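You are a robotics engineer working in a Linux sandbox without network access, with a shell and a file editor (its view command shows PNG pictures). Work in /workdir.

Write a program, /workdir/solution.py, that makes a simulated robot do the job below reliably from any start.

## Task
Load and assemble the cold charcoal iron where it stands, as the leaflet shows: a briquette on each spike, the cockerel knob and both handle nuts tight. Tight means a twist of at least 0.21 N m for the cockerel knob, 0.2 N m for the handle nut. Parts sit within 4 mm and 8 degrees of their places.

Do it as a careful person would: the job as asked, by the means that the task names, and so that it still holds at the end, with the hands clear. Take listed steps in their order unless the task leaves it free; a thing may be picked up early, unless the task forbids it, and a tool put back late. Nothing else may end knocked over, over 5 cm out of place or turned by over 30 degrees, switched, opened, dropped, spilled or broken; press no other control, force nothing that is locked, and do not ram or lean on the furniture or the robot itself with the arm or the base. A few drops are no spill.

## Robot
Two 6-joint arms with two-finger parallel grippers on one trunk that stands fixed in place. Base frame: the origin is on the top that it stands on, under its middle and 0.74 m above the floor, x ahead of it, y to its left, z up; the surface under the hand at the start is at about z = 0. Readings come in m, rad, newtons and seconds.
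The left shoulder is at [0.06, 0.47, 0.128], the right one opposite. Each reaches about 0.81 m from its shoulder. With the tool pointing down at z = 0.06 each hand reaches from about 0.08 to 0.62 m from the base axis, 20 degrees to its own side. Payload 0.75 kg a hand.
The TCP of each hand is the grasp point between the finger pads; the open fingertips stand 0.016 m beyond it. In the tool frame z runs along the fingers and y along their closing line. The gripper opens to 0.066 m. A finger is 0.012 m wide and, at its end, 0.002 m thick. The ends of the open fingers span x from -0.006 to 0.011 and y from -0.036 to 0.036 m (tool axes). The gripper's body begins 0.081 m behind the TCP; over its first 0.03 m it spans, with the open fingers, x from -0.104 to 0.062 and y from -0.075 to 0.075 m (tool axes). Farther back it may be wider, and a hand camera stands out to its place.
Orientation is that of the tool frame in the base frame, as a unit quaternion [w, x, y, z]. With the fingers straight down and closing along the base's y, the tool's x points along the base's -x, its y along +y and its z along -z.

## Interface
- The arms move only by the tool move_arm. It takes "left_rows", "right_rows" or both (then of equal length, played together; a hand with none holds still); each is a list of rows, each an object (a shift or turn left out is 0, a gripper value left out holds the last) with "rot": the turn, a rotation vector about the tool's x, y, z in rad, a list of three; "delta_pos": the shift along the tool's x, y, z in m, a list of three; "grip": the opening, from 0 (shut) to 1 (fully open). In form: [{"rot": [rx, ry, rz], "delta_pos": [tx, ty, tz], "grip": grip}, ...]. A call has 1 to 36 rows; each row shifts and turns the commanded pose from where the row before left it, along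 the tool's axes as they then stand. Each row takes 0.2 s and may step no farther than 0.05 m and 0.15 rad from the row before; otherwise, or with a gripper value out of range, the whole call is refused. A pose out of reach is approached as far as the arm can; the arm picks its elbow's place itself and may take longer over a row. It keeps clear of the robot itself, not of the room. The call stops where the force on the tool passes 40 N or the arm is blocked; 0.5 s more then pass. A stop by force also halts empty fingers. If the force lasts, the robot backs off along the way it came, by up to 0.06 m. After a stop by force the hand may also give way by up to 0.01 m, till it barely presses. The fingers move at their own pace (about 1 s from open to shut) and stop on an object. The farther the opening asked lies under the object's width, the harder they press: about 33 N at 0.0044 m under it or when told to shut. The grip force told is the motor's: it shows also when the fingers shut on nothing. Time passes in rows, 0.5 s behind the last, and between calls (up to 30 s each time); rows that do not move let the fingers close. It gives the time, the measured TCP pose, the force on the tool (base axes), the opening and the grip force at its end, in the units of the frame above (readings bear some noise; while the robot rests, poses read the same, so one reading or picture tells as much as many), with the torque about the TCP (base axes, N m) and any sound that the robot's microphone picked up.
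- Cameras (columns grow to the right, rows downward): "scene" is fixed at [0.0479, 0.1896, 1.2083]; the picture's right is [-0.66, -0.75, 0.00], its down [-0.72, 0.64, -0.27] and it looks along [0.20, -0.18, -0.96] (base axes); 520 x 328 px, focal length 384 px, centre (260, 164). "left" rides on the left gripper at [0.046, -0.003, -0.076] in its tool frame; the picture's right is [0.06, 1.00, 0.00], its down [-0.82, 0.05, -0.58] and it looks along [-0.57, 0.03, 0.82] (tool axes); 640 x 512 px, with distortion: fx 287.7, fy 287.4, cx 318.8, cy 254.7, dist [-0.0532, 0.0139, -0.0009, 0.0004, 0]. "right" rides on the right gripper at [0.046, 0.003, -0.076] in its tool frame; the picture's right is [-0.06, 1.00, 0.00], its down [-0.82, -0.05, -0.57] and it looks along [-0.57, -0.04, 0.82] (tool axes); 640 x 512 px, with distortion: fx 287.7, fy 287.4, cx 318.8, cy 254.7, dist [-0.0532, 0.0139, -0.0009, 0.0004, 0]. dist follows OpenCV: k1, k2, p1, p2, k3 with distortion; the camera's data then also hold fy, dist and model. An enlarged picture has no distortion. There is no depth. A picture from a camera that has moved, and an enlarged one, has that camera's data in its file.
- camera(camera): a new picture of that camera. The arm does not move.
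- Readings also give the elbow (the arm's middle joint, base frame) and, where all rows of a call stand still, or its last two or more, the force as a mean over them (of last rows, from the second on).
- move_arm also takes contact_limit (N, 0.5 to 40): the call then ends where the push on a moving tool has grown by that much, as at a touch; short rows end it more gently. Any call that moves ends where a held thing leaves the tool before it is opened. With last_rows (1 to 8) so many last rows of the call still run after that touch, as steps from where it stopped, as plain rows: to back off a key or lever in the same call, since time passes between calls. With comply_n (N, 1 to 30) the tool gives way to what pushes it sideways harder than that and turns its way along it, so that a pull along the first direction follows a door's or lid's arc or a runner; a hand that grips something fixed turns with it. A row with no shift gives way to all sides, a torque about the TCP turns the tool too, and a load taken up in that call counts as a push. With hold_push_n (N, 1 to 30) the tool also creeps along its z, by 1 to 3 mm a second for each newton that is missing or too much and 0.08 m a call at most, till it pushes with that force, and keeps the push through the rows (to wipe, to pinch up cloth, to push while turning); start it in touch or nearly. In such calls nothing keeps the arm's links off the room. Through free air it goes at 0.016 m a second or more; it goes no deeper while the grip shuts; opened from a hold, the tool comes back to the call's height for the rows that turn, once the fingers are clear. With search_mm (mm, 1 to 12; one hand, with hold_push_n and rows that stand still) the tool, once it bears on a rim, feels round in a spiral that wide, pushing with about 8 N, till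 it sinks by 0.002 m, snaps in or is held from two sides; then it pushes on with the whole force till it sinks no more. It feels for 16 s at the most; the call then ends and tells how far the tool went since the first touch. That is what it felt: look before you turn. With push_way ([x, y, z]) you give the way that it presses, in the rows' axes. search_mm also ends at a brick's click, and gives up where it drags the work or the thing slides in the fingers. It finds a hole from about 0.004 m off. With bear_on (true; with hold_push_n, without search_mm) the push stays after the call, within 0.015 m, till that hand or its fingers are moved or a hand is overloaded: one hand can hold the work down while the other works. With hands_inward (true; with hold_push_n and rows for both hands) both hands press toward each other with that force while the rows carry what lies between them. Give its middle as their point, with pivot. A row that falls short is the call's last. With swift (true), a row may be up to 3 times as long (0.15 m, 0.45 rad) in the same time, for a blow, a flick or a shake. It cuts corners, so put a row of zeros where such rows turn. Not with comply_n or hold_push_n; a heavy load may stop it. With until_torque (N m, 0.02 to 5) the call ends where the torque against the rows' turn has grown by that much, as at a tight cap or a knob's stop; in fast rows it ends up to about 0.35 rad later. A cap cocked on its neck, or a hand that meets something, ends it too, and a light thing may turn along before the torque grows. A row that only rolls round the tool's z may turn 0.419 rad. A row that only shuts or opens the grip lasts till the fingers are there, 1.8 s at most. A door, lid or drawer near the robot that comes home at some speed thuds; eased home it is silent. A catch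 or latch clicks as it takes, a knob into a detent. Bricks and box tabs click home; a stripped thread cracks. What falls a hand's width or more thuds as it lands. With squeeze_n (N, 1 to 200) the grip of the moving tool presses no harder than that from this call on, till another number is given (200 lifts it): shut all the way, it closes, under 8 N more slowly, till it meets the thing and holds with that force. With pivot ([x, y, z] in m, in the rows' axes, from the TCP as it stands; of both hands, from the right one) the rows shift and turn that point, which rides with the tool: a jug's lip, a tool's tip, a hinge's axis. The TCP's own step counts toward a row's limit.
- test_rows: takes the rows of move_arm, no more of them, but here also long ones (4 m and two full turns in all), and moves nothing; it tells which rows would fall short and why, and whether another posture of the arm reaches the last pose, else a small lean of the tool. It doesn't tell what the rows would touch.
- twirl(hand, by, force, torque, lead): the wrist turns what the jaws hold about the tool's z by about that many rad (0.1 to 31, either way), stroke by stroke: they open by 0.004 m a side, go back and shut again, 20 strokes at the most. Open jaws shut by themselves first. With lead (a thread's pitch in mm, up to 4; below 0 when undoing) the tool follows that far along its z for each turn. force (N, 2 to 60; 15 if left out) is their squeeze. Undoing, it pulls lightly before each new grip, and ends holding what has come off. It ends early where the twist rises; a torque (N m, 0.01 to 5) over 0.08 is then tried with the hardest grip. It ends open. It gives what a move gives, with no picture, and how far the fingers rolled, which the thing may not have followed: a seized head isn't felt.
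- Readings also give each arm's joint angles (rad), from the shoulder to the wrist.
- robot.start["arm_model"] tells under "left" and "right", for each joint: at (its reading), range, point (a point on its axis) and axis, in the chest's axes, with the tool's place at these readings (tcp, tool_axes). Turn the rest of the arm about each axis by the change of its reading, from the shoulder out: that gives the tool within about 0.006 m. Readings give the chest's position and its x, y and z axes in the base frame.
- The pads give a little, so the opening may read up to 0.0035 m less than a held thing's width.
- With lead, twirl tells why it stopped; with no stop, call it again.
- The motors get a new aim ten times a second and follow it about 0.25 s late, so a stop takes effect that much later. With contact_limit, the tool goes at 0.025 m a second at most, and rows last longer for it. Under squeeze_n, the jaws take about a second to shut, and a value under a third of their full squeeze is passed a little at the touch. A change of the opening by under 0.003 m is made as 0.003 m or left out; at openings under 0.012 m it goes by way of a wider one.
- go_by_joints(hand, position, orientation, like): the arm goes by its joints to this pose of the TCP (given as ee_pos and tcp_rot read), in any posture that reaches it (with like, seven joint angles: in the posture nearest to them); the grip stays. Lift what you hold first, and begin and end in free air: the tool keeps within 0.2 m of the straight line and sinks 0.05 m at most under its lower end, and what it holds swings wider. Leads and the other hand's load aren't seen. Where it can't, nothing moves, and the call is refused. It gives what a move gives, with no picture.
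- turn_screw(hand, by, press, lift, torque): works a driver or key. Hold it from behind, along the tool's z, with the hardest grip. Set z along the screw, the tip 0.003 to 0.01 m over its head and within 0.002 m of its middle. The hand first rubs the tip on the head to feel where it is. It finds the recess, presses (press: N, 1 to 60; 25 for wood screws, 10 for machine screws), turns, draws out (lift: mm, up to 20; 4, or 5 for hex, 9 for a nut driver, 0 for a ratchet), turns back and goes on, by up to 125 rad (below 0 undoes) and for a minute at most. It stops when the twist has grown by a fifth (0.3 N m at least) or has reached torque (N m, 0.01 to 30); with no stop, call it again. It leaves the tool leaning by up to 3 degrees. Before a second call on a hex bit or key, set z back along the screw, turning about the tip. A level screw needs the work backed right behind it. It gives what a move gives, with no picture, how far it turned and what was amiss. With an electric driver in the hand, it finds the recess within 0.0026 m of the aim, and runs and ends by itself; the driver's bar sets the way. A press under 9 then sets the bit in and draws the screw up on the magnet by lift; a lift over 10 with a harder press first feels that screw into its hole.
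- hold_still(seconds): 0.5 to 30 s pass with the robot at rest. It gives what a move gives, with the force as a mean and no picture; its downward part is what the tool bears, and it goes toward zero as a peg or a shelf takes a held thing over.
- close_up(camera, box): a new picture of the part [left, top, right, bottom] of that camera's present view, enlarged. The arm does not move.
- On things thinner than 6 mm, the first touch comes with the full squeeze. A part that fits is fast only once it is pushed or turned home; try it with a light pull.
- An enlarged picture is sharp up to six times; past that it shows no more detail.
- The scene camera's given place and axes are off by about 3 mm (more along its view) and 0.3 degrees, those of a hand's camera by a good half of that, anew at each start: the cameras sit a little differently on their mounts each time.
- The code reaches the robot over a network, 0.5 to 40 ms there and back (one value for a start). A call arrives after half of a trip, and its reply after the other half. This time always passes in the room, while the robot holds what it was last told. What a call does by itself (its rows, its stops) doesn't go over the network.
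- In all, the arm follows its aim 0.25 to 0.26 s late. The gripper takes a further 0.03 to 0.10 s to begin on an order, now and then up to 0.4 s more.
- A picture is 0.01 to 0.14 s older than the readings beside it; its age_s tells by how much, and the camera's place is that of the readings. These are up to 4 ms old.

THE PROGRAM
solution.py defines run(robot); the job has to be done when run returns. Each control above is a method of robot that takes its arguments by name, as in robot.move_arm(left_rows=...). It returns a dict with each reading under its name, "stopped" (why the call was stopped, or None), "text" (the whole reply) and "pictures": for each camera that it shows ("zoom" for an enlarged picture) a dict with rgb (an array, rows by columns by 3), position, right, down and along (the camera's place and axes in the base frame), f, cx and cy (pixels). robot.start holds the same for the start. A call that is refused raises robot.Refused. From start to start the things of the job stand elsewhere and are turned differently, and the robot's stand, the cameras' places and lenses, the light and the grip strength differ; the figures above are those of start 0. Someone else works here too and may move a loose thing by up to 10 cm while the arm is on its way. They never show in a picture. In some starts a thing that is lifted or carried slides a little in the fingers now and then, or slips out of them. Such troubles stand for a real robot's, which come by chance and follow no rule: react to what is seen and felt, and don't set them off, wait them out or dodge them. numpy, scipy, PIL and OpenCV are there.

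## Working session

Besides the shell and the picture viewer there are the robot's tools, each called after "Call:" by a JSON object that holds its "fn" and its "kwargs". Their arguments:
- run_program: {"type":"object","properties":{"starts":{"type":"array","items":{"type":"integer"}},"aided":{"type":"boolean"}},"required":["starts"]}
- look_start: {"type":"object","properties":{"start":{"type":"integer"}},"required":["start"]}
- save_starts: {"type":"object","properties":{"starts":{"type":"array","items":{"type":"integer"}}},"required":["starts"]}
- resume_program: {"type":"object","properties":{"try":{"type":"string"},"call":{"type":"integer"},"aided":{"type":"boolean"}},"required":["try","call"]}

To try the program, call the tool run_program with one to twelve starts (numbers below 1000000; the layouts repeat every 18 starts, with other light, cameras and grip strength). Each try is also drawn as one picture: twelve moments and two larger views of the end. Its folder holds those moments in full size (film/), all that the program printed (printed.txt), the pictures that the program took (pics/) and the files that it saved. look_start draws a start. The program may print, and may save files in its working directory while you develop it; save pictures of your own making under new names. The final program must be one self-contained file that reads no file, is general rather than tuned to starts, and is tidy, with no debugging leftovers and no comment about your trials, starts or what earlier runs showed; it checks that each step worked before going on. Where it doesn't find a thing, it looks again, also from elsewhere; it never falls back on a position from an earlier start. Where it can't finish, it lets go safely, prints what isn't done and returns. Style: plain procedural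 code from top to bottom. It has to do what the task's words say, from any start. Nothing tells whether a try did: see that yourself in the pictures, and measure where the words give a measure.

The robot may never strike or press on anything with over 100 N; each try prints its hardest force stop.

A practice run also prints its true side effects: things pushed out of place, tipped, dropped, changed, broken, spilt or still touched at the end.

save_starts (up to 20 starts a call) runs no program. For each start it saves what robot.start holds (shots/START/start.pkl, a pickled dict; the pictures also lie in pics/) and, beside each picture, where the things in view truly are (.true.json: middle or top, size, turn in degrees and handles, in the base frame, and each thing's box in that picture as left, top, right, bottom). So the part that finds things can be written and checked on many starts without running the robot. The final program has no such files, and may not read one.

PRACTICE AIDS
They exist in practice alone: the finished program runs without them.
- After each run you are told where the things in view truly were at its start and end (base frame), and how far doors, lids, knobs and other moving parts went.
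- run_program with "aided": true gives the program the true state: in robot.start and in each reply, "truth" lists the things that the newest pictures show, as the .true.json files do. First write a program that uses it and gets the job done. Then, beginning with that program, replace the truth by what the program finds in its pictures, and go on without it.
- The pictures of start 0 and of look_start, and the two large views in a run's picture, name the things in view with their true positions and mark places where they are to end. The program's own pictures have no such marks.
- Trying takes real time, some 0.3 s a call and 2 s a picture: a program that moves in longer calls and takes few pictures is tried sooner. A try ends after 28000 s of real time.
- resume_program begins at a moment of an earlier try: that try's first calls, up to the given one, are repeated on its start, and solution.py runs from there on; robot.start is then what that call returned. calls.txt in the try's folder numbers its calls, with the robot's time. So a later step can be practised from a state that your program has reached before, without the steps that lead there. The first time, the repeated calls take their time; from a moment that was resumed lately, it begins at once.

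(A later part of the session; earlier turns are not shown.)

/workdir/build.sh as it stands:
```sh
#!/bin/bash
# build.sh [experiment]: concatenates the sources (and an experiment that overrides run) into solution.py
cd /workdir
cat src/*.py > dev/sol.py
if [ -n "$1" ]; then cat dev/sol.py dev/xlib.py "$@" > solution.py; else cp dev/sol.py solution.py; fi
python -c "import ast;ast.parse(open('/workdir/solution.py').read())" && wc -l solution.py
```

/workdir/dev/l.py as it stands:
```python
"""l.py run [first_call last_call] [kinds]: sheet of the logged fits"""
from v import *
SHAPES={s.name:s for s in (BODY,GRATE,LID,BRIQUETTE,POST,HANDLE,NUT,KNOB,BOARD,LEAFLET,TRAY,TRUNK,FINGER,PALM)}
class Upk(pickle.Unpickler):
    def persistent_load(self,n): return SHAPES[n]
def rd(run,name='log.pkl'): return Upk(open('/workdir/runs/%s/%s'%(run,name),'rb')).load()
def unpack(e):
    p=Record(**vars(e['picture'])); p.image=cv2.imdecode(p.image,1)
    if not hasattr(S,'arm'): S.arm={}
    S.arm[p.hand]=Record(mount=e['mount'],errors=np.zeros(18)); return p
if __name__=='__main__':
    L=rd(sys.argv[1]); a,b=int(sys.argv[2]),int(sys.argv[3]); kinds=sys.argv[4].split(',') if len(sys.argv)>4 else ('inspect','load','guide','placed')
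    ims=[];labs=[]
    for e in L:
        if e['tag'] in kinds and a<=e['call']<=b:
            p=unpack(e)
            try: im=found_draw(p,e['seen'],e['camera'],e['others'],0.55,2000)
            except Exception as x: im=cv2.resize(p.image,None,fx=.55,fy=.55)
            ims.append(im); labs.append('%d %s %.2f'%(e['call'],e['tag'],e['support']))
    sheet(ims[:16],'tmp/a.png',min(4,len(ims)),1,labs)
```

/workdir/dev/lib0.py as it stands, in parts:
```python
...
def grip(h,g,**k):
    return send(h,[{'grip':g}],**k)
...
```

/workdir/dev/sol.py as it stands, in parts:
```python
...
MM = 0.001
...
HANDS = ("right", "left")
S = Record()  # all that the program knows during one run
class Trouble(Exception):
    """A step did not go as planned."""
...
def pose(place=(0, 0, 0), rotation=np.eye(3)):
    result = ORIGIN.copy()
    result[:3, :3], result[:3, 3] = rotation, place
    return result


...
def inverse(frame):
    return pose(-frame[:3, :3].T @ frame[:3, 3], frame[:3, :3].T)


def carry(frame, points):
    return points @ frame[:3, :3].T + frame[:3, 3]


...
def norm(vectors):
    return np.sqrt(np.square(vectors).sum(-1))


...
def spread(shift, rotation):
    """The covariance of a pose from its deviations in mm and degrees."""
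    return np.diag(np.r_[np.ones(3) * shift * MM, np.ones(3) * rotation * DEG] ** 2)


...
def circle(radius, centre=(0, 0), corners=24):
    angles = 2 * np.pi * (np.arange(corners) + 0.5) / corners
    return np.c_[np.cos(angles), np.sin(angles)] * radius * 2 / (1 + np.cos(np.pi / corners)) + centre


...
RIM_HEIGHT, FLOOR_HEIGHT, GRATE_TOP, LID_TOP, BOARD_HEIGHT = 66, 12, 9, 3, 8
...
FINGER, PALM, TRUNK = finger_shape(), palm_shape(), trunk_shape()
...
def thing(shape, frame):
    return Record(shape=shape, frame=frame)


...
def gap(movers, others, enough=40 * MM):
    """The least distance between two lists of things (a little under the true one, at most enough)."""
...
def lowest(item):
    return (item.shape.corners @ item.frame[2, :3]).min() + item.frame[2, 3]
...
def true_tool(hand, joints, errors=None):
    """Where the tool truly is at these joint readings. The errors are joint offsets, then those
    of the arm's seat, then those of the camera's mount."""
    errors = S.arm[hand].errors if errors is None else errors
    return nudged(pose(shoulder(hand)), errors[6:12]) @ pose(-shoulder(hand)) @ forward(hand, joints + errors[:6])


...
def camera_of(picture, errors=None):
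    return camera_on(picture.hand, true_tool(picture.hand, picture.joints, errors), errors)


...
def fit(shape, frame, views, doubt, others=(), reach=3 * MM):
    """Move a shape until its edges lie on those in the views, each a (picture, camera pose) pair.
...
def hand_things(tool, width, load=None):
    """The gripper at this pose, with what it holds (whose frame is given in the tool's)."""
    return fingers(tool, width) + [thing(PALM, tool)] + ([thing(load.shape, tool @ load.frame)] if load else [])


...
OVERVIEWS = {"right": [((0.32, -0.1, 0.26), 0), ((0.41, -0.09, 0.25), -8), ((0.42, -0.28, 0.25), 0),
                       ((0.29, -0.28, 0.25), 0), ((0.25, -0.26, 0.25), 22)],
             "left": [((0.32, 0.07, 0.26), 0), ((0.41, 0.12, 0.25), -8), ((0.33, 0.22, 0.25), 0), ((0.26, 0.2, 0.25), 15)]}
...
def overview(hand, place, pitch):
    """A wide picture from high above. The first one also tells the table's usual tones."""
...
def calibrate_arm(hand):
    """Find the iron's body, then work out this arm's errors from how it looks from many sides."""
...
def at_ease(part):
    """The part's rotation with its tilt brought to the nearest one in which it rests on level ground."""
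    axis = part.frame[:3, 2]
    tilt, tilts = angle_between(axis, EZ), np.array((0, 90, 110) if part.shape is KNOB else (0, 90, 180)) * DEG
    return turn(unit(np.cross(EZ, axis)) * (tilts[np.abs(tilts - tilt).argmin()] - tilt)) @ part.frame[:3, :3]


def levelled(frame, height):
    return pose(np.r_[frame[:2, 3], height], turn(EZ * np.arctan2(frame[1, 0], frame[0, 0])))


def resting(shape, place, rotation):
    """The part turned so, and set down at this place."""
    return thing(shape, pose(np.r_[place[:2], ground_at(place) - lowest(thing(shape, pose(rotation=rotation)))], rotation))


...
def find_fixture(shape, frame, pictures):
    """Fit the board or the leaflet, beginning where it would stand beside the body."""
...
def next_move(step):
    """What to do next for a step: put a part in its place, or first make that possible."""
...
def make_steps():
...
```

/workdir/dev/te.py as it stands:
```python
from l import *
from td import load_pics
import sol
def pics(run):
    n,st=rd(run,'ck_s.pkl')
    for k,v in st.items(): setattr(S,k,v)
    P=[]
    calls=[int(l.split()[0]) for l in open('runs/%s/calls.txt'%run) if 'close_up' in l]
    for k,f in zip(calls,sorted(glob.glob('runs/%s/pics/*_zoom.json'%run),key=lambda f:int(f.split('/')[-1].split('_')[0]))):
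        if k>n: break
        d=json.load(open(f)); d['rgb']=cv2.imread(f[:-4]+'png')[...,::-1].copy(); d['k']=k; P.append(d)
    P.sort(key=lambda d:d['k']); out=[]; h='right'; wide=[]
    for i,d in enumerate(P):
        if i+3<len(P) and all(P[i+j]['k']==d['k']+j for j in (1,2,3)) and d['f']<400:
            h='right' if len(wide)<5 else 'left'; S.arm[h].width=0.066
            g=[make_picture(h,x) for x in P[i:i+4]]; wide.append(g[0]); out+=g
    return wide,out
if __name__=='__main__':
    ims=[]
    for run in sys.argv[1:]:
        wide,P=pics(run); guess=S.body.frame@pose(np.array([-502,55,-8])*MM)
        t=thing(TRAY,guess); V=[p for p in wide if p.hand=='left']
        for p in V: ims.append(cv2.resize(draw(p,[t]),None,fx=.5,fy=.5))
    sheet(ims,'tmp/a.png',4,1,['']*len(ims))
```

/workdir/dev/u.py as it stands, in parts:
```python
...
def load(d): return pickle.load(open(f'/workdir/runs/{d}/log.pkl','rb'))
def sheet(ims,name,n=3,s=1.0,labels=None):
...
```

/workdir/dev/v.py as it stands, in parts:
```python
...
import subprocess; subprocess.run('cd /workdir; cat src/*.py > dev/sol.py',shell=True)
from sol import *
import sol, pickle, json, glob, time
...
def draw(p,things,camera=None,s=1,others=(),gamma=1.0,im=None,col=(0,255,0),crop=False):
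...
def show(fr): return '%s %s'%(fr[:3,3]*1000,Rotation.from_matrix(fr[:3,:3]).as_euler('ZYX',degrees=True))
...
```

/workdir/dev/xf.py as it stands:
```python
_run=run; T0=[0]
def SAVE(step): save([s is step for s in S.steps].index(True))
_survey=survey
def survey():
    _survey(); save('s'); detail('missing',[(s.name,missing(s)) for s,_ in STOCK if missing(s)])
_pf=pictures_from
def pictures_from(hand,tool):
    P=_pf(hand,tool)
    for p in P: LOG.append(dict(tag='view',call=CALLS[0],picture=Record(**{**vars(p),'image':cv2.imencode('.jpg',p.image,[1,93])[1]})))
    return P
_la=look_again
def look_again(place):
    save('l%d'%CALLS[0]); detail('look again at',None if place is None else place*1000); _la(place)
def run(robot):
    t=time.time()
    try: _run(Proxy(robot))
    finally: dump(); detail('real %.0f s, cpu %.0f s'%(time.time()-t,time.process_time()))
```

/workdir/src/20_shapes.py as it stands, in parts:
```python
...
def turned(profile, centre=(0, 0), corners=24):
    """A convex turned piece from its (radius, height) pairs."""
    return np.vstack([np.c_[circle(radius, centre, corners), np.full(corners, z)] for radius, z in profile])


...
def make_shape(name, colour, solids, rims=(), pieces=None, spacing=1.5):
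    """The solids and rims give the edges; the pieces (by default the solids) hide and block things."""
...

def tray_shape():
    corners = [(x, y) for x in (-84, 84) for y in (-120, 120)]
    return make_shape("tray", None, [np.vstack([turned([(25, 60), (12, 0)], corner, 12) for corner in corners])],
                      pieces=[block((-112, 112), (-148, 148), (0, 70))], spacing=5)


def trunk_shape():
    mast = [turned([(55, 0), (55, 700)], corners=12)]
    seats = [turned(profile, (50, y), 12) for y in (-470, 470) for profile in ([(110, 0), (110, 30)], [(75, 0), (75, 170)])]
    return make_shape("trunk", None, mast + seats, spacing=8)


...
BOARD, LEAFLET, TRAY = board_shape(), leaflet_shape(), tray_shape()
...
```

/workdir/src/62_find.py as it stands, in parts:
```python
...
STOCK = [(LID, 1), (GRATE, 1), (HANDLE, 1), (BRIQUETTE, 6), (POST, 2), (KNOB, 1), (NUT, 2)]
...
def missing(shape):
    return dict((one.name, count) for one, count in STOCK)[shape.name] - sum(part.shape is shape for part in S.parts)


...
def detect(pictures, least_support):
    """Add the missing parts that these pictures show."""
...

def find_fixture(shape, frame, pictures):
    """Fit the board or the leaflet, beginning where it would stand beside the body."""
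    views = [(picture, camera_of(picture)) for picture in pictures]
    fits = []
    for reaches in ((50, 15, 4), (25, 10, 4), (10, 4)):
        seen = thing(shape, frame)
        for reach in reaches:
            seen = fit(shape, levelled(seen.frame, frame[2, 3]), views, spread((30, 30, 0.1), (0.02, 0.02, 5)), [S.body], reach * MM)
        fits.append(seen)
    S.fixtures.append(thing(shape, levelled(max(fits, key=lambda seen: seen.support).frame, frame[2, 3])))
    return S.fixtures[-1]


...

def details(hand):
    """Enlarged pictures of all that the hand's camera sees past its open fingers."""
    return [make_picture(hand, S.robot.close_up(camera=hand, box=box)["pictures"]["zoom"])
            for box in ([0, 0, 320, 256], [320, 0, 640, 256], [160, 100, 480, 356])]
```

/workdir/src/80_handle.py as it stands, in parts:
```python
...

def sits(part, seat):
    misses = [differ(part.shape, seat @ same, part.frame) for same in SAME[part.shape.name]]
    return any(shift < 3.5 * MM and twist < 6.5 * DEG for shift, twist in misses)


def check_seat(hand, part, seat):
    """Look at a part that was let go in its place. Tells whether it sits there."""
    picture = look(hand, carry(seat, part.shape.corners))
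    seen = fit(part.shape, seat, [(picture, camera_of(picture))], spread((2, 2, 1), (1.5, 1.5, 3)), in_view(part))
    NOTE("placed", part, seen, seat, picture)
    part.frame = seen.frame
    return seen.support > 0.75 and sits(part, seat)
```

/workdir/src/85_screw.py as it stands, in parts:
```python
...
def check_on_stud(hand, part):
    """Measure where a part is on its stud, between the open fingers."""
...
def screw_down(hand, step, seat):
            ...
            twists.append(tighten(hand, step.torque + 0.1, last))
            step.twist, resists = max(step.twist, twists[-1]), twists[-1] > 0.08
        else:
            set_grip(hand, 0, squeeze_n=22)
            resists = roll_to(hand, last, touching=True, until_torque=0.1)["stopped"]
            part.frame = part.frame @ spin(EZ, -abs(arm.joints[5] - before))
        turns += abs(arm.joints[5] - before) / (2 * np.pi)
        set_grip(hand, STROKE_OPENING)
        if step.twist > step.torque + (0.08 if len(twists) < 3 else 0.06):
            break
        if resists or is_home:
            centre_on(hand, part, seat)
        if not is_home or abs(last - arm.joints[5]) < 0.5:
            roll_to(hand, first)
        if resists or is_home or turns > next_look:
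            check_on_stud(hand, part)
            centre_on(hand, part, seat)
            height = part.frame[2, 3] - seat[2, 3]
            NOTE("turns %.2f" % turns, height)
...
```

View /workdir/tmp/a.png

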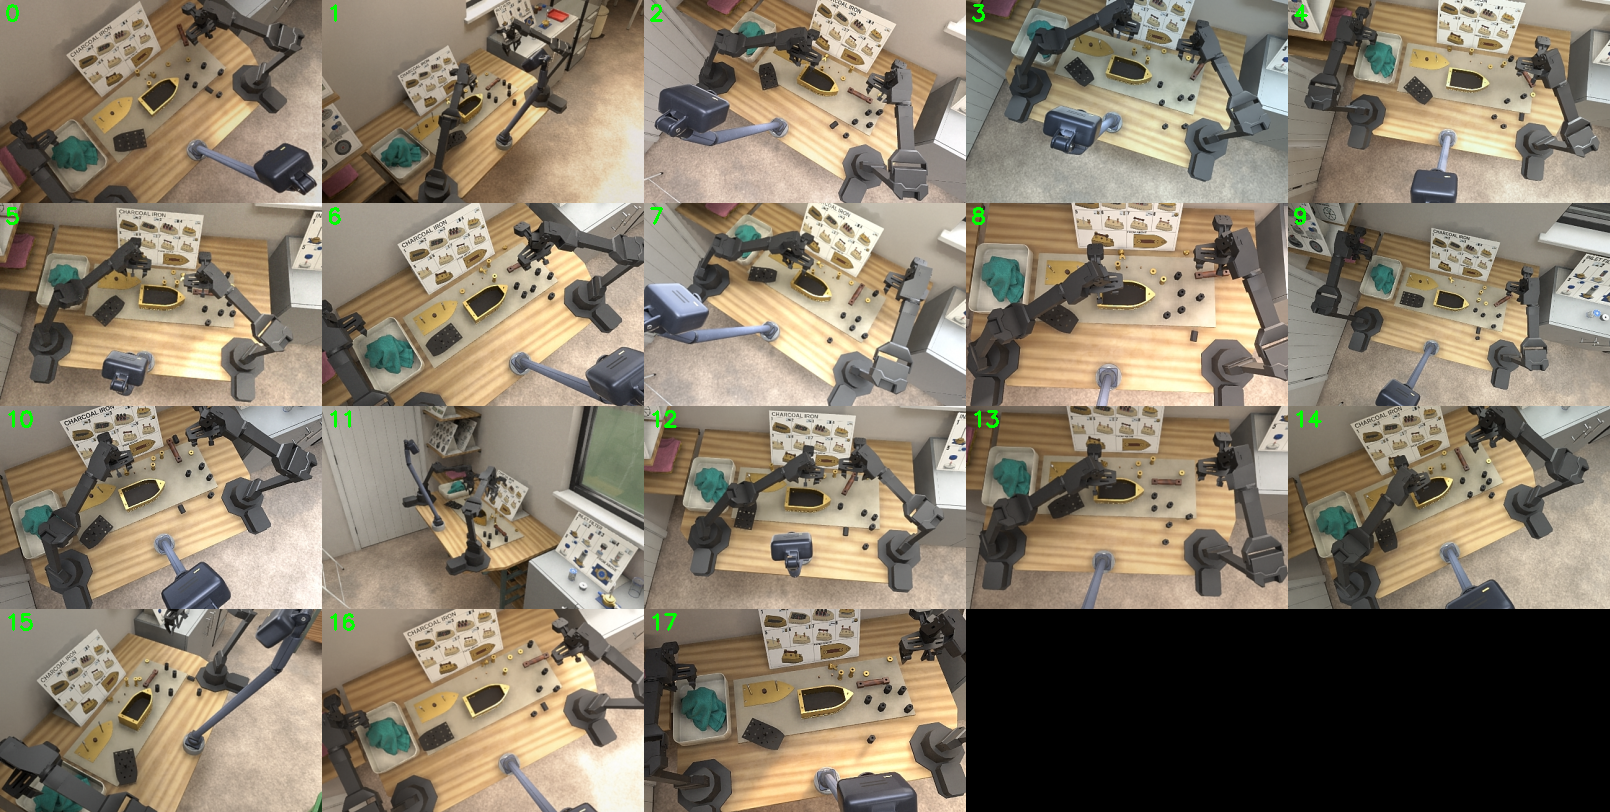

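```bash
cd /workdir && export OMP_NUM_THREADS=1 OPENBLAS_NUM_THREADS=1 && python - <<'E'
p='src/20_shapes.py'; s=open(p).read()
old=s[s.index('def tray_shape'):s.index('def trunk_shape')]
new='''def tray_shape():
    corners = [turned([(25, 60), (12, 0)], (x, y), 12) for x in (-84, 84) for y in (-120, 120)]
    return make_shape("tray", None, [np.vstack(corners)], spacing=5)


'''
open(p,'w').write(s.replace(old,new))
E
cat > dev/te2.py <<'E'
from te import *
ims=[]
for run in sys.argv[1:]:
    wide,P=pics(run); guess=S.body.frame@pose(np.array([-500,55,-8])*MM)
    t=find_fixture(TRAY,guess,wide); V=[p for p in wide if p.hand=='left']
    seen=fit(TRAY,t.frame,[(p,camera_of(p)) for p in wide],spread(1,.3),[S.body])
    b=fit(BOARD,S.board.frame,[(p,camera_of(p)) for p in wide],spread(1,.3),[S.body]); l=fit(LEAFLET,S.leaflet.frame,[(p,camera_of(p)) for p in wide],spread(1,.3),[S.body])
    print(run,show(t.frame),'%.2f %.2f'%(seen.support,seen.length),'board %.2f %.2f leaflet %.2f %.2f'%(b.support,b.length,l.support,l.length),show(S.leaflet.frame))
    for p in V[1:]: ims.append(cv2.resize(draw(p,[t]),None,fx=.6,fy=.6))
sheet(ims[:9],'tmp/a.png',3,1,['']*len(ims))
E
python dev/te2.py 030_start31 030_start21 030_start20 030_start23 030_start24 030_start25 030_start27 030_start29 030_start30 030_start33 030_start34 030_start35 028_start0 028_start10
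```

```text
030_start31 [375.05 466.38   0.02] [-89.79   0.     0.  ] 0.76 1.41 board 0.96 6.15 leaflet 0.64 5.21 [540.29 -30.69   0.07] [-89.74   0.     0.  ]
030_start21 [324.   514.42  -0.02] [-89.84   0.     0.  ] 0.67 1.06 board 0.90 6.02 leaflet 0.66 5.58 [486.74   0.47   0.  ] [-89.9   0.    0. ]
030_start20 [393.62 461.28   0.07] [-90.56   0.     0.  ] 0.76 1.61 board 0.95 6.32 leaflet 0.68 4.85 [550.17 -54.32  -0.07] [-90.4   0.    0. ]
030_start23 [374.12 465.92   0.13] [-89.46   0.     0.  ] 0.72 1.44 board 0.94 6.58 leaflet 0.66 5.20 [533.32  -8.    -0.01] [-90.24   0.     0.  ]
030_start24 [376.69 467.85   0.03] [-89.6   0.    0. ] 0.77 1.45 board 0.97 6.48 leaflet 0.70 4.51 [544.74 -44.     0.04] [-89.4   0.    0. ]
030_start25 [383.09 463.35  -0.04] [-90.33   0.     0.  ] 0.77 1.64 board 0.94 6.76 leaflet 0.62 5.21 [554.56 -14.19  -0.03] [-90.88   0.     0.  ]
030_start27 [375.92 462.87  -0.04] [-90.25   0.     0.  ] 0.75 1.49 board 0.97 6.29 leaflet 0.73 4.71 [537.68 -51.07   0.07] [-90.02   0.     0.  ]
030_start29 [380.41 461.97   0.02] [-90.36   0.     0.  ] 0.78 1.60 board 0.94 6.42 leaflet 0.70 5.39 [540.11  -8.04  -0.04] [-89.53   0.     0.  ]
030_start30 [333.66 513.33  -0.02] [-90.39   0.     0.  ] 0.77 1.14 board 0.92 6.03 leaflet 0.68 5.60 [494.1   -0.58  -0.01] [-90.11   0.     0.  ]
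030_start33 [378.53 463.32   0.1 ] [-89.94   0.     0.  ] 0.75 1.44 board 0.95 6.37 leaflet 0.72 4.62 [542.3  -50.17   0.01] [-89.82   0.     0.  ]
030_start34 [377.74 460.47   0.05] [-90.5   0.    0. ] 0.79 1.55 board 0.92 6.26 leaflet 0.73 4.56 [536.13 -55.13  -0.  ] [-90.45   0.     0.  ]
030_start35 [378.4  470.03  -0.04] [-89.46   0.     0.  ] 0.72 1.39 board 0.94 6.45 leaflet 0.69 4.71 [547.54 -42.5   -0.01] [-89.17   0.     0.  ]
028_start0 [381.73 461.42  -0.04] [-90.47   0.     0.  ] 0.80 1.50 board 0.96 6.25 leaflet 0.64 5.14 [538.8  -31.12   0.03] [-92.08   0.     0.  ]
028_start10 [337.08 511.69  -0.01] [-90.38   0.     0.  ] 0.74 1.19 board 0.95 6.15 leaflet 0.66 5.74 [498.51  -2.2    0.02] [-90.03   0.     0.  ]
```

View /workdir/tmp/a.png

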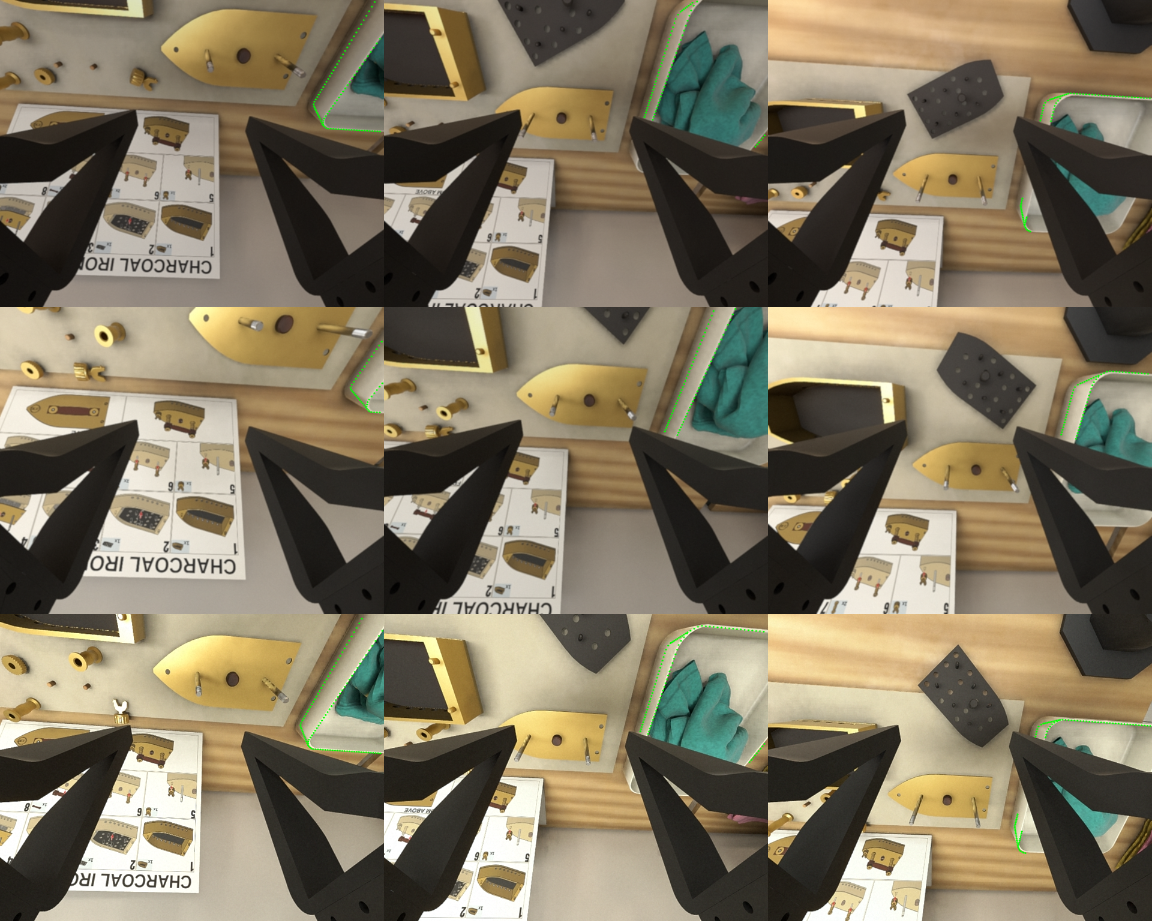

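```bash
cd /workdir && export OMP_NUM_THREADS=1 OPENBLAS_NUM_THREADS=1 && cat > dev/te3.py <<'E'
from te import *
for run in sys.argv[1:]:
    wide,P=pics(run); views=[(p,camera_of(p)) for p in wide]
    for shape,place in ((BOARD,(10,35,0)),(LEAFLET,(10,215,-8)),(TRAY,(-500,55,-8))):
        out=[]; t0=time.time()
        for off in np.vstack([(0,0),circle(70,corners=6)]):
            frame=S.body.frame@pose((np.array(place)+np.r_[off,0])*MM); fits=[]
            for reaches in ((50, 15, 4), (25, 10, 4), (10, 4)):
                seen = thing(shape, frame)
                for reach in reaches:
                    seen = fit(shape, levelled(seen.frame, frame[2, 3]), views, spread((30, 30, 0.1), (0.02, 0.02, 5)), [S.body], reach * MM)
                fits.append(seen)
            b=max(fits,key=lambda s:s.support); d=(inverse(S.body.frame)@b.frame)[:2,3]*1000-place[:2]
            out.append('(%.0f,%.0f) %.2f/%.1f'%(*d,b.support,b.length))
        print(run,shape.name,' '.join(out),'%.0fs'%(time.time()-t0))
E
(python dev/te3.py 030_start31 030_start21 > tmp/o1.txt & python dev/te3.py 030_start25 030_start20 > tmp/o2.txt; wait); cat tmp/o1.txt tmp/o2.txt
```

```text
030_start31 board (0,-0) 0.93/6.1 (39,28) 0.44/6.8 (0,75) 0.34/6.9 (-69,28) 0.43/6.9 (-60,-1) 0.66/6.1 (0,-81) 0.30/5.7 (0,-0) 0.93/6.1 8s
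030_start31 leaflet (-16,3) 0.65/5.2 (92,3) 0.52/4.7 (-14,53) 0.47/4.6 (-16,3) 0.65/5.2 (-16,3) 0.64/5.2 (-16,3) 0.65/5.2 (92,3) 0.52/4.7 7s
030_start31 tray (-4,-1) 0.71/1.4 (70,46) 0.28/2.1 (-3,73) 0.46/1.4 (-68,46) 0.48/0.9 (-54,-31) 0.43/1.0 (-4,-61) 0.56/1.3 (31,-1) 0.51/1.9 4s
030_start21 board (-0,-0) 0.87/6.0 (-0,-0) 0.86/6.0 (-1,77) 0.35/6.5 (-0,-0) 0.87/6.0 (-0,-0) 0.87/6.0 (-0,-83) 0.29/5.5 (-0,-0) 0.86/6.0 9s
030_start21 leaflet (0,1) 0.65/5.6 (103,1) 0.43/5.0 (-2,51) 0.45/5.1 (-62,1) 0.48/4.6 (-65,-28) 0.50/4.6 (3,-11) 0.32/5.0 (69,-28) 0.41/5.0 8s
030_start21 tray (-4,-1) 0.69/1.1 (30,-1) 0.63/1.2 (-4,79) 0.53/1.1 (-65,35) 0.52/0.8 (-64,-36) 0.49/0.8 (-4,-71) 0.54/1.0 (30,-1) 0.62/1.2 4s
030_start25 board (0,0) 0.93/6.7 (38,25) 0.37/7.6 (0,74) 0.39/7.2 (-77,25) 0.47/7.7 (-72,-0) 0.70/6.7 (-1,-38) 0.37/6.1 (0,0) 0.93/6.7 9s
030_start25 leaflet (-35,9) 0.62/5.0 (70,1) 0.47/4.7 (-37,51) 0.52/4.7 (-35,9) 0.62/5.0 (-35,9) 0.62/5.0 (-24,-9) 0.37/5.2 (76,-26) 0.50/5.1 7s
030_start25 tray (-3,-1) 0.78/1.6 (31,-1) 0.57/2.2 (-3,79) 0.51/1.6 (-56,3) 0.57/1.3 (-45,-79) 0.56/1.3 (-4,-62) 0.62/1.5 (31,-1) 0.57/2.2 4s
030_start20 board (0,-0) 0.94/6.3 (66,27) 0.38/7.1 (-0,77) 0.32/6.9 (-69,30) 0.29/7.4 (-28,-0) 0.73/6.4 (0,-82) 0.33/5.7 (0,-0) 0.94/6.3 9s
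030_start20 leaflet (-0,2) 0.65/5.0 (106,3) 0.45/4.7 (3,55) 0.49/4.3 (-71,2) 0.43/5.3 (-70,-26) 0.49/5.1 (-0,2) 0.65/5.0 (106,3) 0.44/4.7 8s
030_start20 tray (-4,1) 0.73/1.6 (30,1) 0.55/2.2 (-4,83) 0.52/1.5 (-69,43) 0.51/1.0 (-67,-35) 0.51/1.1 (-5,-79) 0.59/1.3 (15,-0) 0.41/1.7 4s
```

```bash
cd /workdir && grep -n "S.leaflet" src/*.py; python - <<'E'
def sub(p,a,b):
    s=open(p).read(); assert s.count(a)==1,(p,a,s.count(a)); open(p,'w').write(s.replace(a,b))
p='src/62_find.py'; s=open(p).read()
old=s[s.index('def find_fixture'):s.index('def details')]
new='''def find_fixture(shape, place, pictures):
    """Search for a large thing that stands beside the body, at and around a place (mm) in the body's frame.
    Gives None if the pictures do not show it."""
    views, best = [(picture, camera_of(picture)) for picture in pictures], Record(support=0.0)
    for offset in np.vstack([(0, 0), circle(70, corners=6)]):
        start = S.body.frame @ pose((place + np.r_[offset, 0]) * MM)
        for reaches in ((50, 15, 4), (25, 10, 4), (10, 4)) if best.support < 0.6 else ():
            seen = thing(shape, start)
            for reach in reaches:
                seen = fit(shape, seen.frame, views, spread((30, 30, 0.1), (0.02, 0.02, 5)), [S.body], reach * MM)
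                seen.frame = levelled(seen.frame, start[2, 3])
            best = seen if seen.support > best.support else best
    if best.support < 0.45:
        return None
    S.fixtures.append(best)
    return best


def survey():
    """Find the board, what stands around it and all loose parts, from the pictures of both hands."""
    wide, pictures = [], []
    for hand in HANDS:
        calibrate_arm(hand)
        for place, pitch in OVERVIEWS[hand]:
            wide.append(overview(hand, place, pitch))
            pictures += [wide[-1]] + details(hand)
    S.board = find_fixture(BOARD, (10, 35, 0), wide)
    if S.board is None:
        raise Trouble("the work board was not found")
    find_fixture(LEAFLET, (10, 215, -BOARD_HEIGHT), wide)
    find_fixture(TRAY, (-500, 55, -BOARD_HEIGHT), wide)
    for least_support in (0.84, 0.77):
        detect(pictures, least_support)


'''
open(p,'w').write(s.replace(old,new))
sub('src/85_screw.py','''(0.08 if len(twists) < 3 else 0.06):
            break''','''(0.08 if len(twists) < 3 else 0.06):
            check_on_stud(hand, part)
            break''')
sub('src/80_handle.py','''def sits(part, seat):''','''def sits(part, seat, tolerance=5 * MM):''')
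sub('src/80_handle.py','''shift < 3.5 * MM and twist < 6.5''','''shift < tolerance and twist < 6.5''')
sub('src/80_handle.py','''seen.support > 0.75 and sits(part, seat)''','''seen.support > 0.75 and sits(part, seat, 3.5 * MM)''')
E
cat > dev/te4.py <<'E'
from te import *
def truth(k):
    T={}
    for f in glob.glob('shots/%d/pics/*.true.json'%(k%18)):
        d=json.load(open(f))
        for t in (d if isinstance(d,list) else d.get('things',d)):
            if 'centre' in t: T[(t['name'],tuple(t['centre']))]=t
    return list(T)
for run in sys.argv[1:]:
    wide,P=pics(run); t0=time.time(); old=S.parts; S.parts=[]; S.fixtures=S.fixtures[:2]
    S.board=find_fixture(BOARD,(10,35,0),wide); l=find_fixture(LEAFLET,(10,215,-8),wide); t=find_fixture(TRAY,(-500,55,-8),wide)
    for ls in (.84,.77): detect(P,ls)
    T=truth(int(run.split('start')[1])); out=[]
    for p in S.parts:
        c=carry(p.frame,p.shape.middle); d=min([norm(np.array(x[1])[:2]-c[:2]) for x in T if p.shape.name in x[0]],default=9)
        o=min([norm(q.frame[:3,3]-p.frame[:3,3]) for q in old if q.shape is p.shape],default=9)
        if d>.008 or o>.003: out.append('%s truth %.0f old %.0f'%(p.shape.name,d*1000,o*1000))
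    print(run,'%.2f %.2f %.2f'%(S.board.support,l.support,t.support),'missing',[(s.name,missing(s)) for s,_ in STOCK if missing(s)],out,'%.0fs'%(time.time()-t0),flush=True)
E
export OMP_NUM_THREADS=1 OPENBLAS_NUM_THREADS=1; sed -i 's/^from sol import \*/import builtins; builtins.DEBUG=builtins.NOTE=lambda *a:None\nfrom sol import */' dev/v.py
(python dev/te4.py $(cd runs; ls -d 028_* 030_start2[013]) > tmp/o1.txt 2>&1 & sleep 3; python dev/te4.py $(cd runs; ls -d 030_start2[4-9] 030_start3*) > tmp/o2.txt 2>&1; wait); cat tmp/o1.txt tmp/o2.txt
```

```text
src/62_find.py:154:    S.leaflet = find_fixture(LEAFLET, S.body.frame @ pose(np.array([10, 215, -BOARD_HEIGHT]) * MM), wide)
028_start0 0.93 0.59 0.77 missing [] [] 24s
028_start1 0.93 0.67 0.77 missing [] [] 11s
028_start10 0.91 0.65 0.73 missing [] ['handle truth 8 old 0', 'briquette truth 8 old 0', 'briquette truth 8 old 0', 'briquette truth 8 old 0'] 12s
028_start14 0.94 0.73 0.78 missing [] [] 16s
028_start4 0.91 0.73 0.79 missing [] [] 15s
028_start8 0.95 0.65 0.74 missing [] [] 13s
030_start20 0.94 0.65 0.74 missing [] ['lid truth 10 old 1', 'post truth 9 old 0', 'knob truth 10 old 0', 'grate truth 10 old 0'] 18s
030_start21 0.87 0.65 0.68 missing [] [] 14s
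030_start23 0.92 0.67 0.71 missing [] ['nut truth 312 old 0'] 12s
030_start24 0.95 0.69 0.76 missing [] [] 12s
030_start25 0.93 0.62 0.78 missing [] ['briquette truth 7 old 134'] 11s
030_start27 0.96 0.72 0.74 missing [] [] 14s
030_start29 0.93 0.70 0.77 missing [] [] 12s
030_start30 0.88 0.65 0.75 missing [] [] 16s
030_start31 0.93 0.65 0.73 missing [] [] 12s
030_start33 0.93 0.72 0.73 missing [] [] 13s
030_start34 0.91 0.71 0.77 missing [] ['handle truth 10 old 0', 'post truth 8 old 0', 'post truth 8 old 0', 'knob truth 9 old 0', 'nut truth 9 old 0', 'nut truth 9 old 0', 'briquette truth 10 old 0', 'briquette truth 9 old 0', 'briquette truth 9 old 0', 'briquette truth 9 old 0', 'briquette truth 9 old 0', 'briquette truth 9 old 0'] 11s
030_start35 0.93 0.69 0.70 missing [] ['handle truth 11 old 0', 'nut truth 11 old 0', 'knob truth 11 old 0', 'nut truth 12 old 0', 'post truth 10 old 0', 'briquette truth 9 old 0', 'briquette truth 9 old 0', 'briquette truth 11 old 0', 'briquette truth 10 old 0', 'briquette truth 10 old 0', 'post truth 9 old 0'] 43s
```

```bash
cd /workdir && grep -n -B8 -A8 TROUBLE runs/030_start21/detail.txt | cut -c1-170 | head -40; cat runs/030_start21/printed.txt | head
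```

```text
12-[108] load grate [ 0.1  0.2 -0.  -0.2  0.2  0.1] sup 0.95 len 651
13-[111] placed grate [ 0.3 -1.9  0.6 -0.1 -0.2 -0.1] sup 0.94 len 820
14-[111] checkpoint 0
15-[111] MOVE briquette right pitch 18 cost 1.9 [  54. -256.   20.] tilt 0 FINAL
16-[114] inspect briquette [ 0.7  0.4  1.5  0.1 -0.3 -0.1] sup 1.00 len 123
17-[122] grip briquette [-0.4 -0.3 -0.8] [-0.5  0.5  0.9 -0.  -0.4 -0.4] 23.8
18-[124] load briquette [ 0.5 -0.3  0.3 -0.   0.1  0. ] sup 0.96 len 86
19-[125] STOPPED move_arm stopped in row 7 (right hand): the held thing left the tool; the commanded pose is now the measured one
20:[125] TROUBLE stopped in row 7 (right hand): the held thing left the tool; the commanded pose is now the measured one
21-[126] checkpoint l126
22-[126] look again at [  55.7 -233.4  210. ]
23-[136] looked 0 []
24-[136] MOVE briquette right pitch 18 cost 1.9 [ 165. -208.   29.] tilt 0 FINAL
25-[138] inspect briquette [ 0.2 -0.   0.6 -0.1 -0.   0.2] sup 1.00 len 123
26-[144] grip briquette [-0.3 -0.9 -0.2] [ 0.4  0.2  0.5 -0.1  0.3 -0.2] 23.8
27-[146] load briquette [ 0.  -0.4  0.1  0.2  0.6  0. ] sup 0.95 len 86
28-[148] guide body [ 0.3 -0.2 -0.   0.   0.  -0.1] sup 1.00 len 535
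briquette 1: stopped in row 7 (right hand): the held thing left the tool; the commanded pose is now the measured one
Not done: cockerel knob
cockerel knob: tightened with 0.31 N m
rear nut: tightened with 0.32 N m
front nut: tightened with 0.32 N m
```

```bash
cd /workdir && cat > dev/t31.py <<'E'
from te import *
def sim(run):
    wide,P=pics(run); S.parts=[]; S.fixtures=S.fixtures[:2]
    S.board=find_fixture(BOARD,(10,35,0),wide); find_fixture(LEAFLET,(10,215,-8),wide); find_fixture(TRAY,(-500,55,-8),wide)
    for ls in (.84,.77): detect(P,ls)
    S.steps=make_steps(); out=[]; t0=time.time()
    for step in S.steps:
        for n in range(6):
            try: m=next_move(step)
            except Trouble as e: out.append('FAIL %s %s'%(step.name,e)); print(run,out); return
            if m.final:
                m.part.frame=m.goal; m.part.placed=True; step.part=m.part; out.append('%s:%s%d(%.0f)'%(step.name[:2],m.hand[0],m.grip.pitch,m.cost)); break
            m.part.frame=resting(m.part.shape,m.goal[:3,3],at_ease(thing(m.part.shape,m.goal))).frame; out.append('*%s%d'%(m.hand[0],m.grip.pitch)+('@%d,%d'%tuple(m.goal[:2,3]*1000) if m.goal[1,3]>.15 else ''))
    print(run[4:],' '.join(out),'%.0fs'%(time.time()-t0),flush=True)
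for k in sys.argv[1:]: sim(k)
E
export OMP_NUM_THREADS=1 OPENBLAS_NUM_THREADS=1
(python dev/t31.py $(cd runs; ls -d 028_* 030_start2[013]) > tmp/o1.txt 2>&1 & sleep 3; python dev/t31.py $(cd runs; ls -d 030_start2[4-9] 030_start3*) > tmp/o2.txt 2>&1; wait); cat tmp/o1.txt tmp/o2.txt
```

```text
start0 gr:l-18(1) br:r25(2) br:r-6(2) br:r-6(0) br:r6(0) br:r-6(1) *r-57 br:r0(0) li:l25(3) *r-110 *r67 co:r0(3) re:r-25(1) fr:r-25(1) ha:r-6(1) *r-12 re:l0(4) fr:r0(2) 12s
start1 gr:l-18(1) br:r18(2) br:r-12(2) br:r-6(0) br:r0(0) br:r-6(1) br:r0(0) li:l25(3) *l72@459,280 *l0 co:r0(3) re:r-25(1) fr:r-6(1) ha:r-6(1) *r-6 re:l0(3) fr:r0(2) 8s
start10 gr:l6(1) br:r25(2) br:r-18(2) br:r-6(0) br:r0(1) *r-57 br:r-6(0) *r6 *r-57 br:r0(0) li:l0(3) *l110@399,280 *l67 co:r0(3) re:r-32(1) fr:r-6(0) ha:r-12(2) *r18 re:l0(2) fr:r0(2) 14s
start14 gr:l-18(1) br:r0(2) br:r-12(2) br:r12(1) br:r0(1) br:r-6(0) br:r6(1) li:l25(3) *r77 co:r0(3) re:r-32(2) *l-97@439,200 *l-52 fr:r0(0) ha:r-6(1) *r37 re:l0(3) fr:r0(2) 14s
start4 gr:l-18(1) br:r0(1) br:r-12(2) br:r12(1) br:r6(1) br:r0(0) *r-62 br:r0(0) li:l25(3) *l125@439,200 *l67@439,200 *l0 co:r0(3) re:r-25(1) fr:r-18(1) ha:r0(1) *r12 re:l0(3) fr:r0(2) 16s
start8 gr:l-18(1) br:r0(2) br:r-12(2) br:r-6(0) br:r0(0) br:r-6(0) *r-57 br:r0(0) li:l25(3) *r-67 co:r0(3) re:l-25(1) fr:r0(0) ha:r-6(2) *r37 re:l0(3) *r-92 *r47 fr:r0(2) 12s
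start20 gr:l-18(1) br:r25(2) br:r-12(2) br:r12(1) br:r0(0) br:r-6(0) *r-57 br:r0(0) li:l25(4) *l72@439,200 *l0 co:r0(3) re:r-25(1) fr:r-6(1) ha:r-6(1) *r-6 re:l0(4) fr:r0(2) 10s
start21 gr:l0(0) br:r25(2) br:r32(7) br:r-6(0) br:r0(1) br:r0(1) br:r6(1) li:l0(3) *l-87@239,180 *l37 co:r0(3) re:l-32(2) fr:r-12(0) ha:r-6(2) *r32 re:l0(2) fr:r0(2) 8s
start23 gr:l-18(1) br:r0(2) br:r-12(2) br:r-6(0) br:r0(1) br:r-6(1) br:r0(0) li:l25(3) *r-110 *r-77 co:r0(3) re:r-25(2) fr:r0(0) ha:r-6(1) *r-12 re:l0(3) fr:r0(2) 9s
start24 gr:l18(1) br:r25(2) br:r-12(2) br:r-6(0) br:r0(0) br:r-6(0) br:r0(0) li:l25(3) *r110 *r67 co:r0(3) re:r-25(1) fr:r0(0) ha:r-6(1) *l18@399,260 re:l0(2) *r-97 *r42 fr:r0(2) 16s
start25 gr:l-18(1) br:r25(2) br:r-12(2) br:r12(1) br:r0(0) br:r0(1) br:r0(0) li:l25(3) *r67 co:r0(3) re:r-25(1) fr:r-32(2) ha:r-6(1) *r-6 re:l0(3) fr:r0(2) 7s
start27 gr:l-18(1) br:r0(1) br:r-18(2) br:r-6(0) br:r6(0) br:r-6(1) *r-62 br:r0(0) li:l25(3) *r-77 co:r0(3) re:r-25(1) fr:r0(0) ha:r0(1) *r37 re:l0(3) fr:r0(2) 8s
start29 gr:l-18(1) br:r0(1) br:r-12(2) br:r12(1) br:r6(0) br:r0(1) br:r0(0) li:l25(3) *r110 *r67 co:r0(3) re:r-25(1) fr:r-18(1) ha:r0(1) *r-18 re:l0(3) fr:r0(2) 12s
start30 gr:l6(1) br:r-12(2) br:r-18(3) br:r0(0) br:r0(2) br:r-6(1) *r-57 br:r0(0) li:l0(3) *l110@379,280 *l67 co:r0(3) re:l-18(1) fr:r-12(0) ha:r-6(2) *r32 re:l0(2) fr:r0(2) 14s
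start31 gr:l18(1) br:r25(2) br:r-18(2) br:r12(1) br:r6(0) br:r-6(0) br:r0(0) li:l25(3) *l-82@379,280 *l0 co:r0(3) re:r-25(1) fr:r-6(0) ha:r0(1) *r37 re:l0(3) fr:r0(2) 9s
start33 gr:l18(1) br:r25(2) br:r-12(2) br:r-6(0) br:r6(1) br:r-6(0) *r-57 br:r0(1) li:l25(3) *r-140 *r67 co:r0(3) re:r-25(1) fr:r0(0) ha:r0(1) *r-12 re:l0(4) fr:r0(2) 11s
start34 gr:l18(1) br:r25(2) br:r-6(2) br:r-6(0) br:r6(0) br:r-6(0) *r-57 br:r6(1) li:l25(3) *r-87 co:r0(3) re:r-25(1) fr:r-6(0) ha:r0(1) *r18 re:l0(4) fr:r0(2) 6s
start35 gr:l-18(1) br:r-6(2) br:r-12(2) br:r-6(0) br:r0(0) br:r-6(0) br:r0(0) li:l25(3) *r-87 co:r0(3) re:r-25(1) fr:r0(0) ha:r-6(2) *r-6 re:l0(3) fr:r0(2) 6s
```

```bash
cd /workdir && cat dev/ttray.py; cat > dev/t32.py <<'E'
from te import *
run='030_start31'
wide,P=pics(run); S.fixtures=S.fixtures[:2]; t=find_fixture(TRAY,(-500,55,-8),wide)
L=rd(run); out=[]
for e in L:
    if e['tag']=='follow' and e['hand']=='left':
        g=min(gap(hand_things(true_tool('left',j),e['width']),[t],40*MM) if true_tool('left',j)[1,3]>.15 and lowest(thing(FINGER,true_tool('left',j)))>-1 else 1 for j in list(e['path'])+[e['end']])
        gp=gap([thing(PALM,true_tool('left',e['end']))],[t],40*MM)
        if gp<.03: out.append((e['call'],round(gp*1000,1),np.round(e['force'],0).tolist()))
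print(out)
E
python dev/t32.py
```

```text
from l import *
TRAY=make_shape('tray',None,[block((-145,145),(-109,109),(0,60))],spacing=5)
for run in sys.argv[1:]:
    L=rd(run); n,st=rd(run,'ck_s.pkl'); b=st['body'].frame[:3,3]
    tray=thing(TRAY,pose((b[0]+0.055,b[1]+0.502,0))); best=(1,0)
    for e in L:
        if e['tag']=='follow' and e['hand']=='left':
            for q in list(e['path'][::2])+[e['end']]:
                T=true_tool('left',q,st['arm']['left'].errors)
                if T[1,3]>b[1]+0.15:
                    g=min(depth_outside(TRAY.pieces[0],carry(inverse(tray.frame)@t.frame,t.shape.skin)).min() for t in hand_things(T,0.04))
                    if g<best[0]: best=(g,e['call'],T[:3,3]*1000)
    print(run,'%.0f'%(best[0]*1000),best[1:])
[(323, np.float64(-3.0), [3.0, 0.0, 3.0]), (325, np.float64(-27.0), [3.0, -2.0, 8.0]), (326, np.float64(-28.2), [2.0, -1.0, 20.0]), (328, np.float64(-0.2), [1.0, -1.0, -7.0])]
```

```bash
cd /workdir && cat src/*.py | awk 'length>120' | wc -l; cat src/*.py | awk 'length>130' | wc -l; python -c "import black" ; python -c "import pyflakes"; python -c "import pycodestyle"; python --version; grep -n "load" runs/028_start4/detail.txt | awk '{print}' | grep knob | cut -c1-120
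```

```text
44
11
Python 3.13.15
103:[331] load knob [-0.8  0.1  0.2  0.9  4.5  1.1] sup 0.97 len 209
111:[359] load knob [ 0.5  0.2 -1.   0.2  1.2  0.6] sup 0.94 len 151
112:[361] load knob [-0.5  0.1  1.2  0.1 -2.   0.4] sup 0.98 len 158
117:[376] load knob [0.  0.2 0.4 0.  0.1 0.5] sup 0.98 len 240
118:[378] load knob [ 0.   0.  -0.  -0.1  0.1  0. ] sup 0.96 len 240
123:[393] load knob [ 0.6  0.  -1.1 -1.3  0.   4.4] sup 0.92 len 230
124:[395] load knob [-0.1  0.3  0.3  0.2  1.7  6.3] sup 0.96 len 226
129:[411] load knob [ 0.5  0.2  0.7 -0.1  0.1 -0.5] sup 0.93 len 228
131:[415] load knob [-0.1  0.1 -0.  -0.2 -0.2  0.2] sup 0.96 len 228
133:[419] load knob [-0.1 -0.1  0.1  0.2 -0.2  0.3] sup 0.94 len 227Traceback (most recent call last):
  File "<string>", line 1, in <module>
    import black
ModuleNotFoundError: No module named 'black'
Traceback (most recent call last):
  File "<string>", line 1, in <module>
    import pyflakes
ModuleNotFoundError: No module named 'pyflakes'
Traceback (most recent call last):
  File "<string>", line 1, in <module>
    import pycodestyle
ModuleNotFoundError: No module named 'pycodestyle'
```

```bash
cd /workdir && ./build.sh dev/xf.py
```

```text
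2038 solution.py
```

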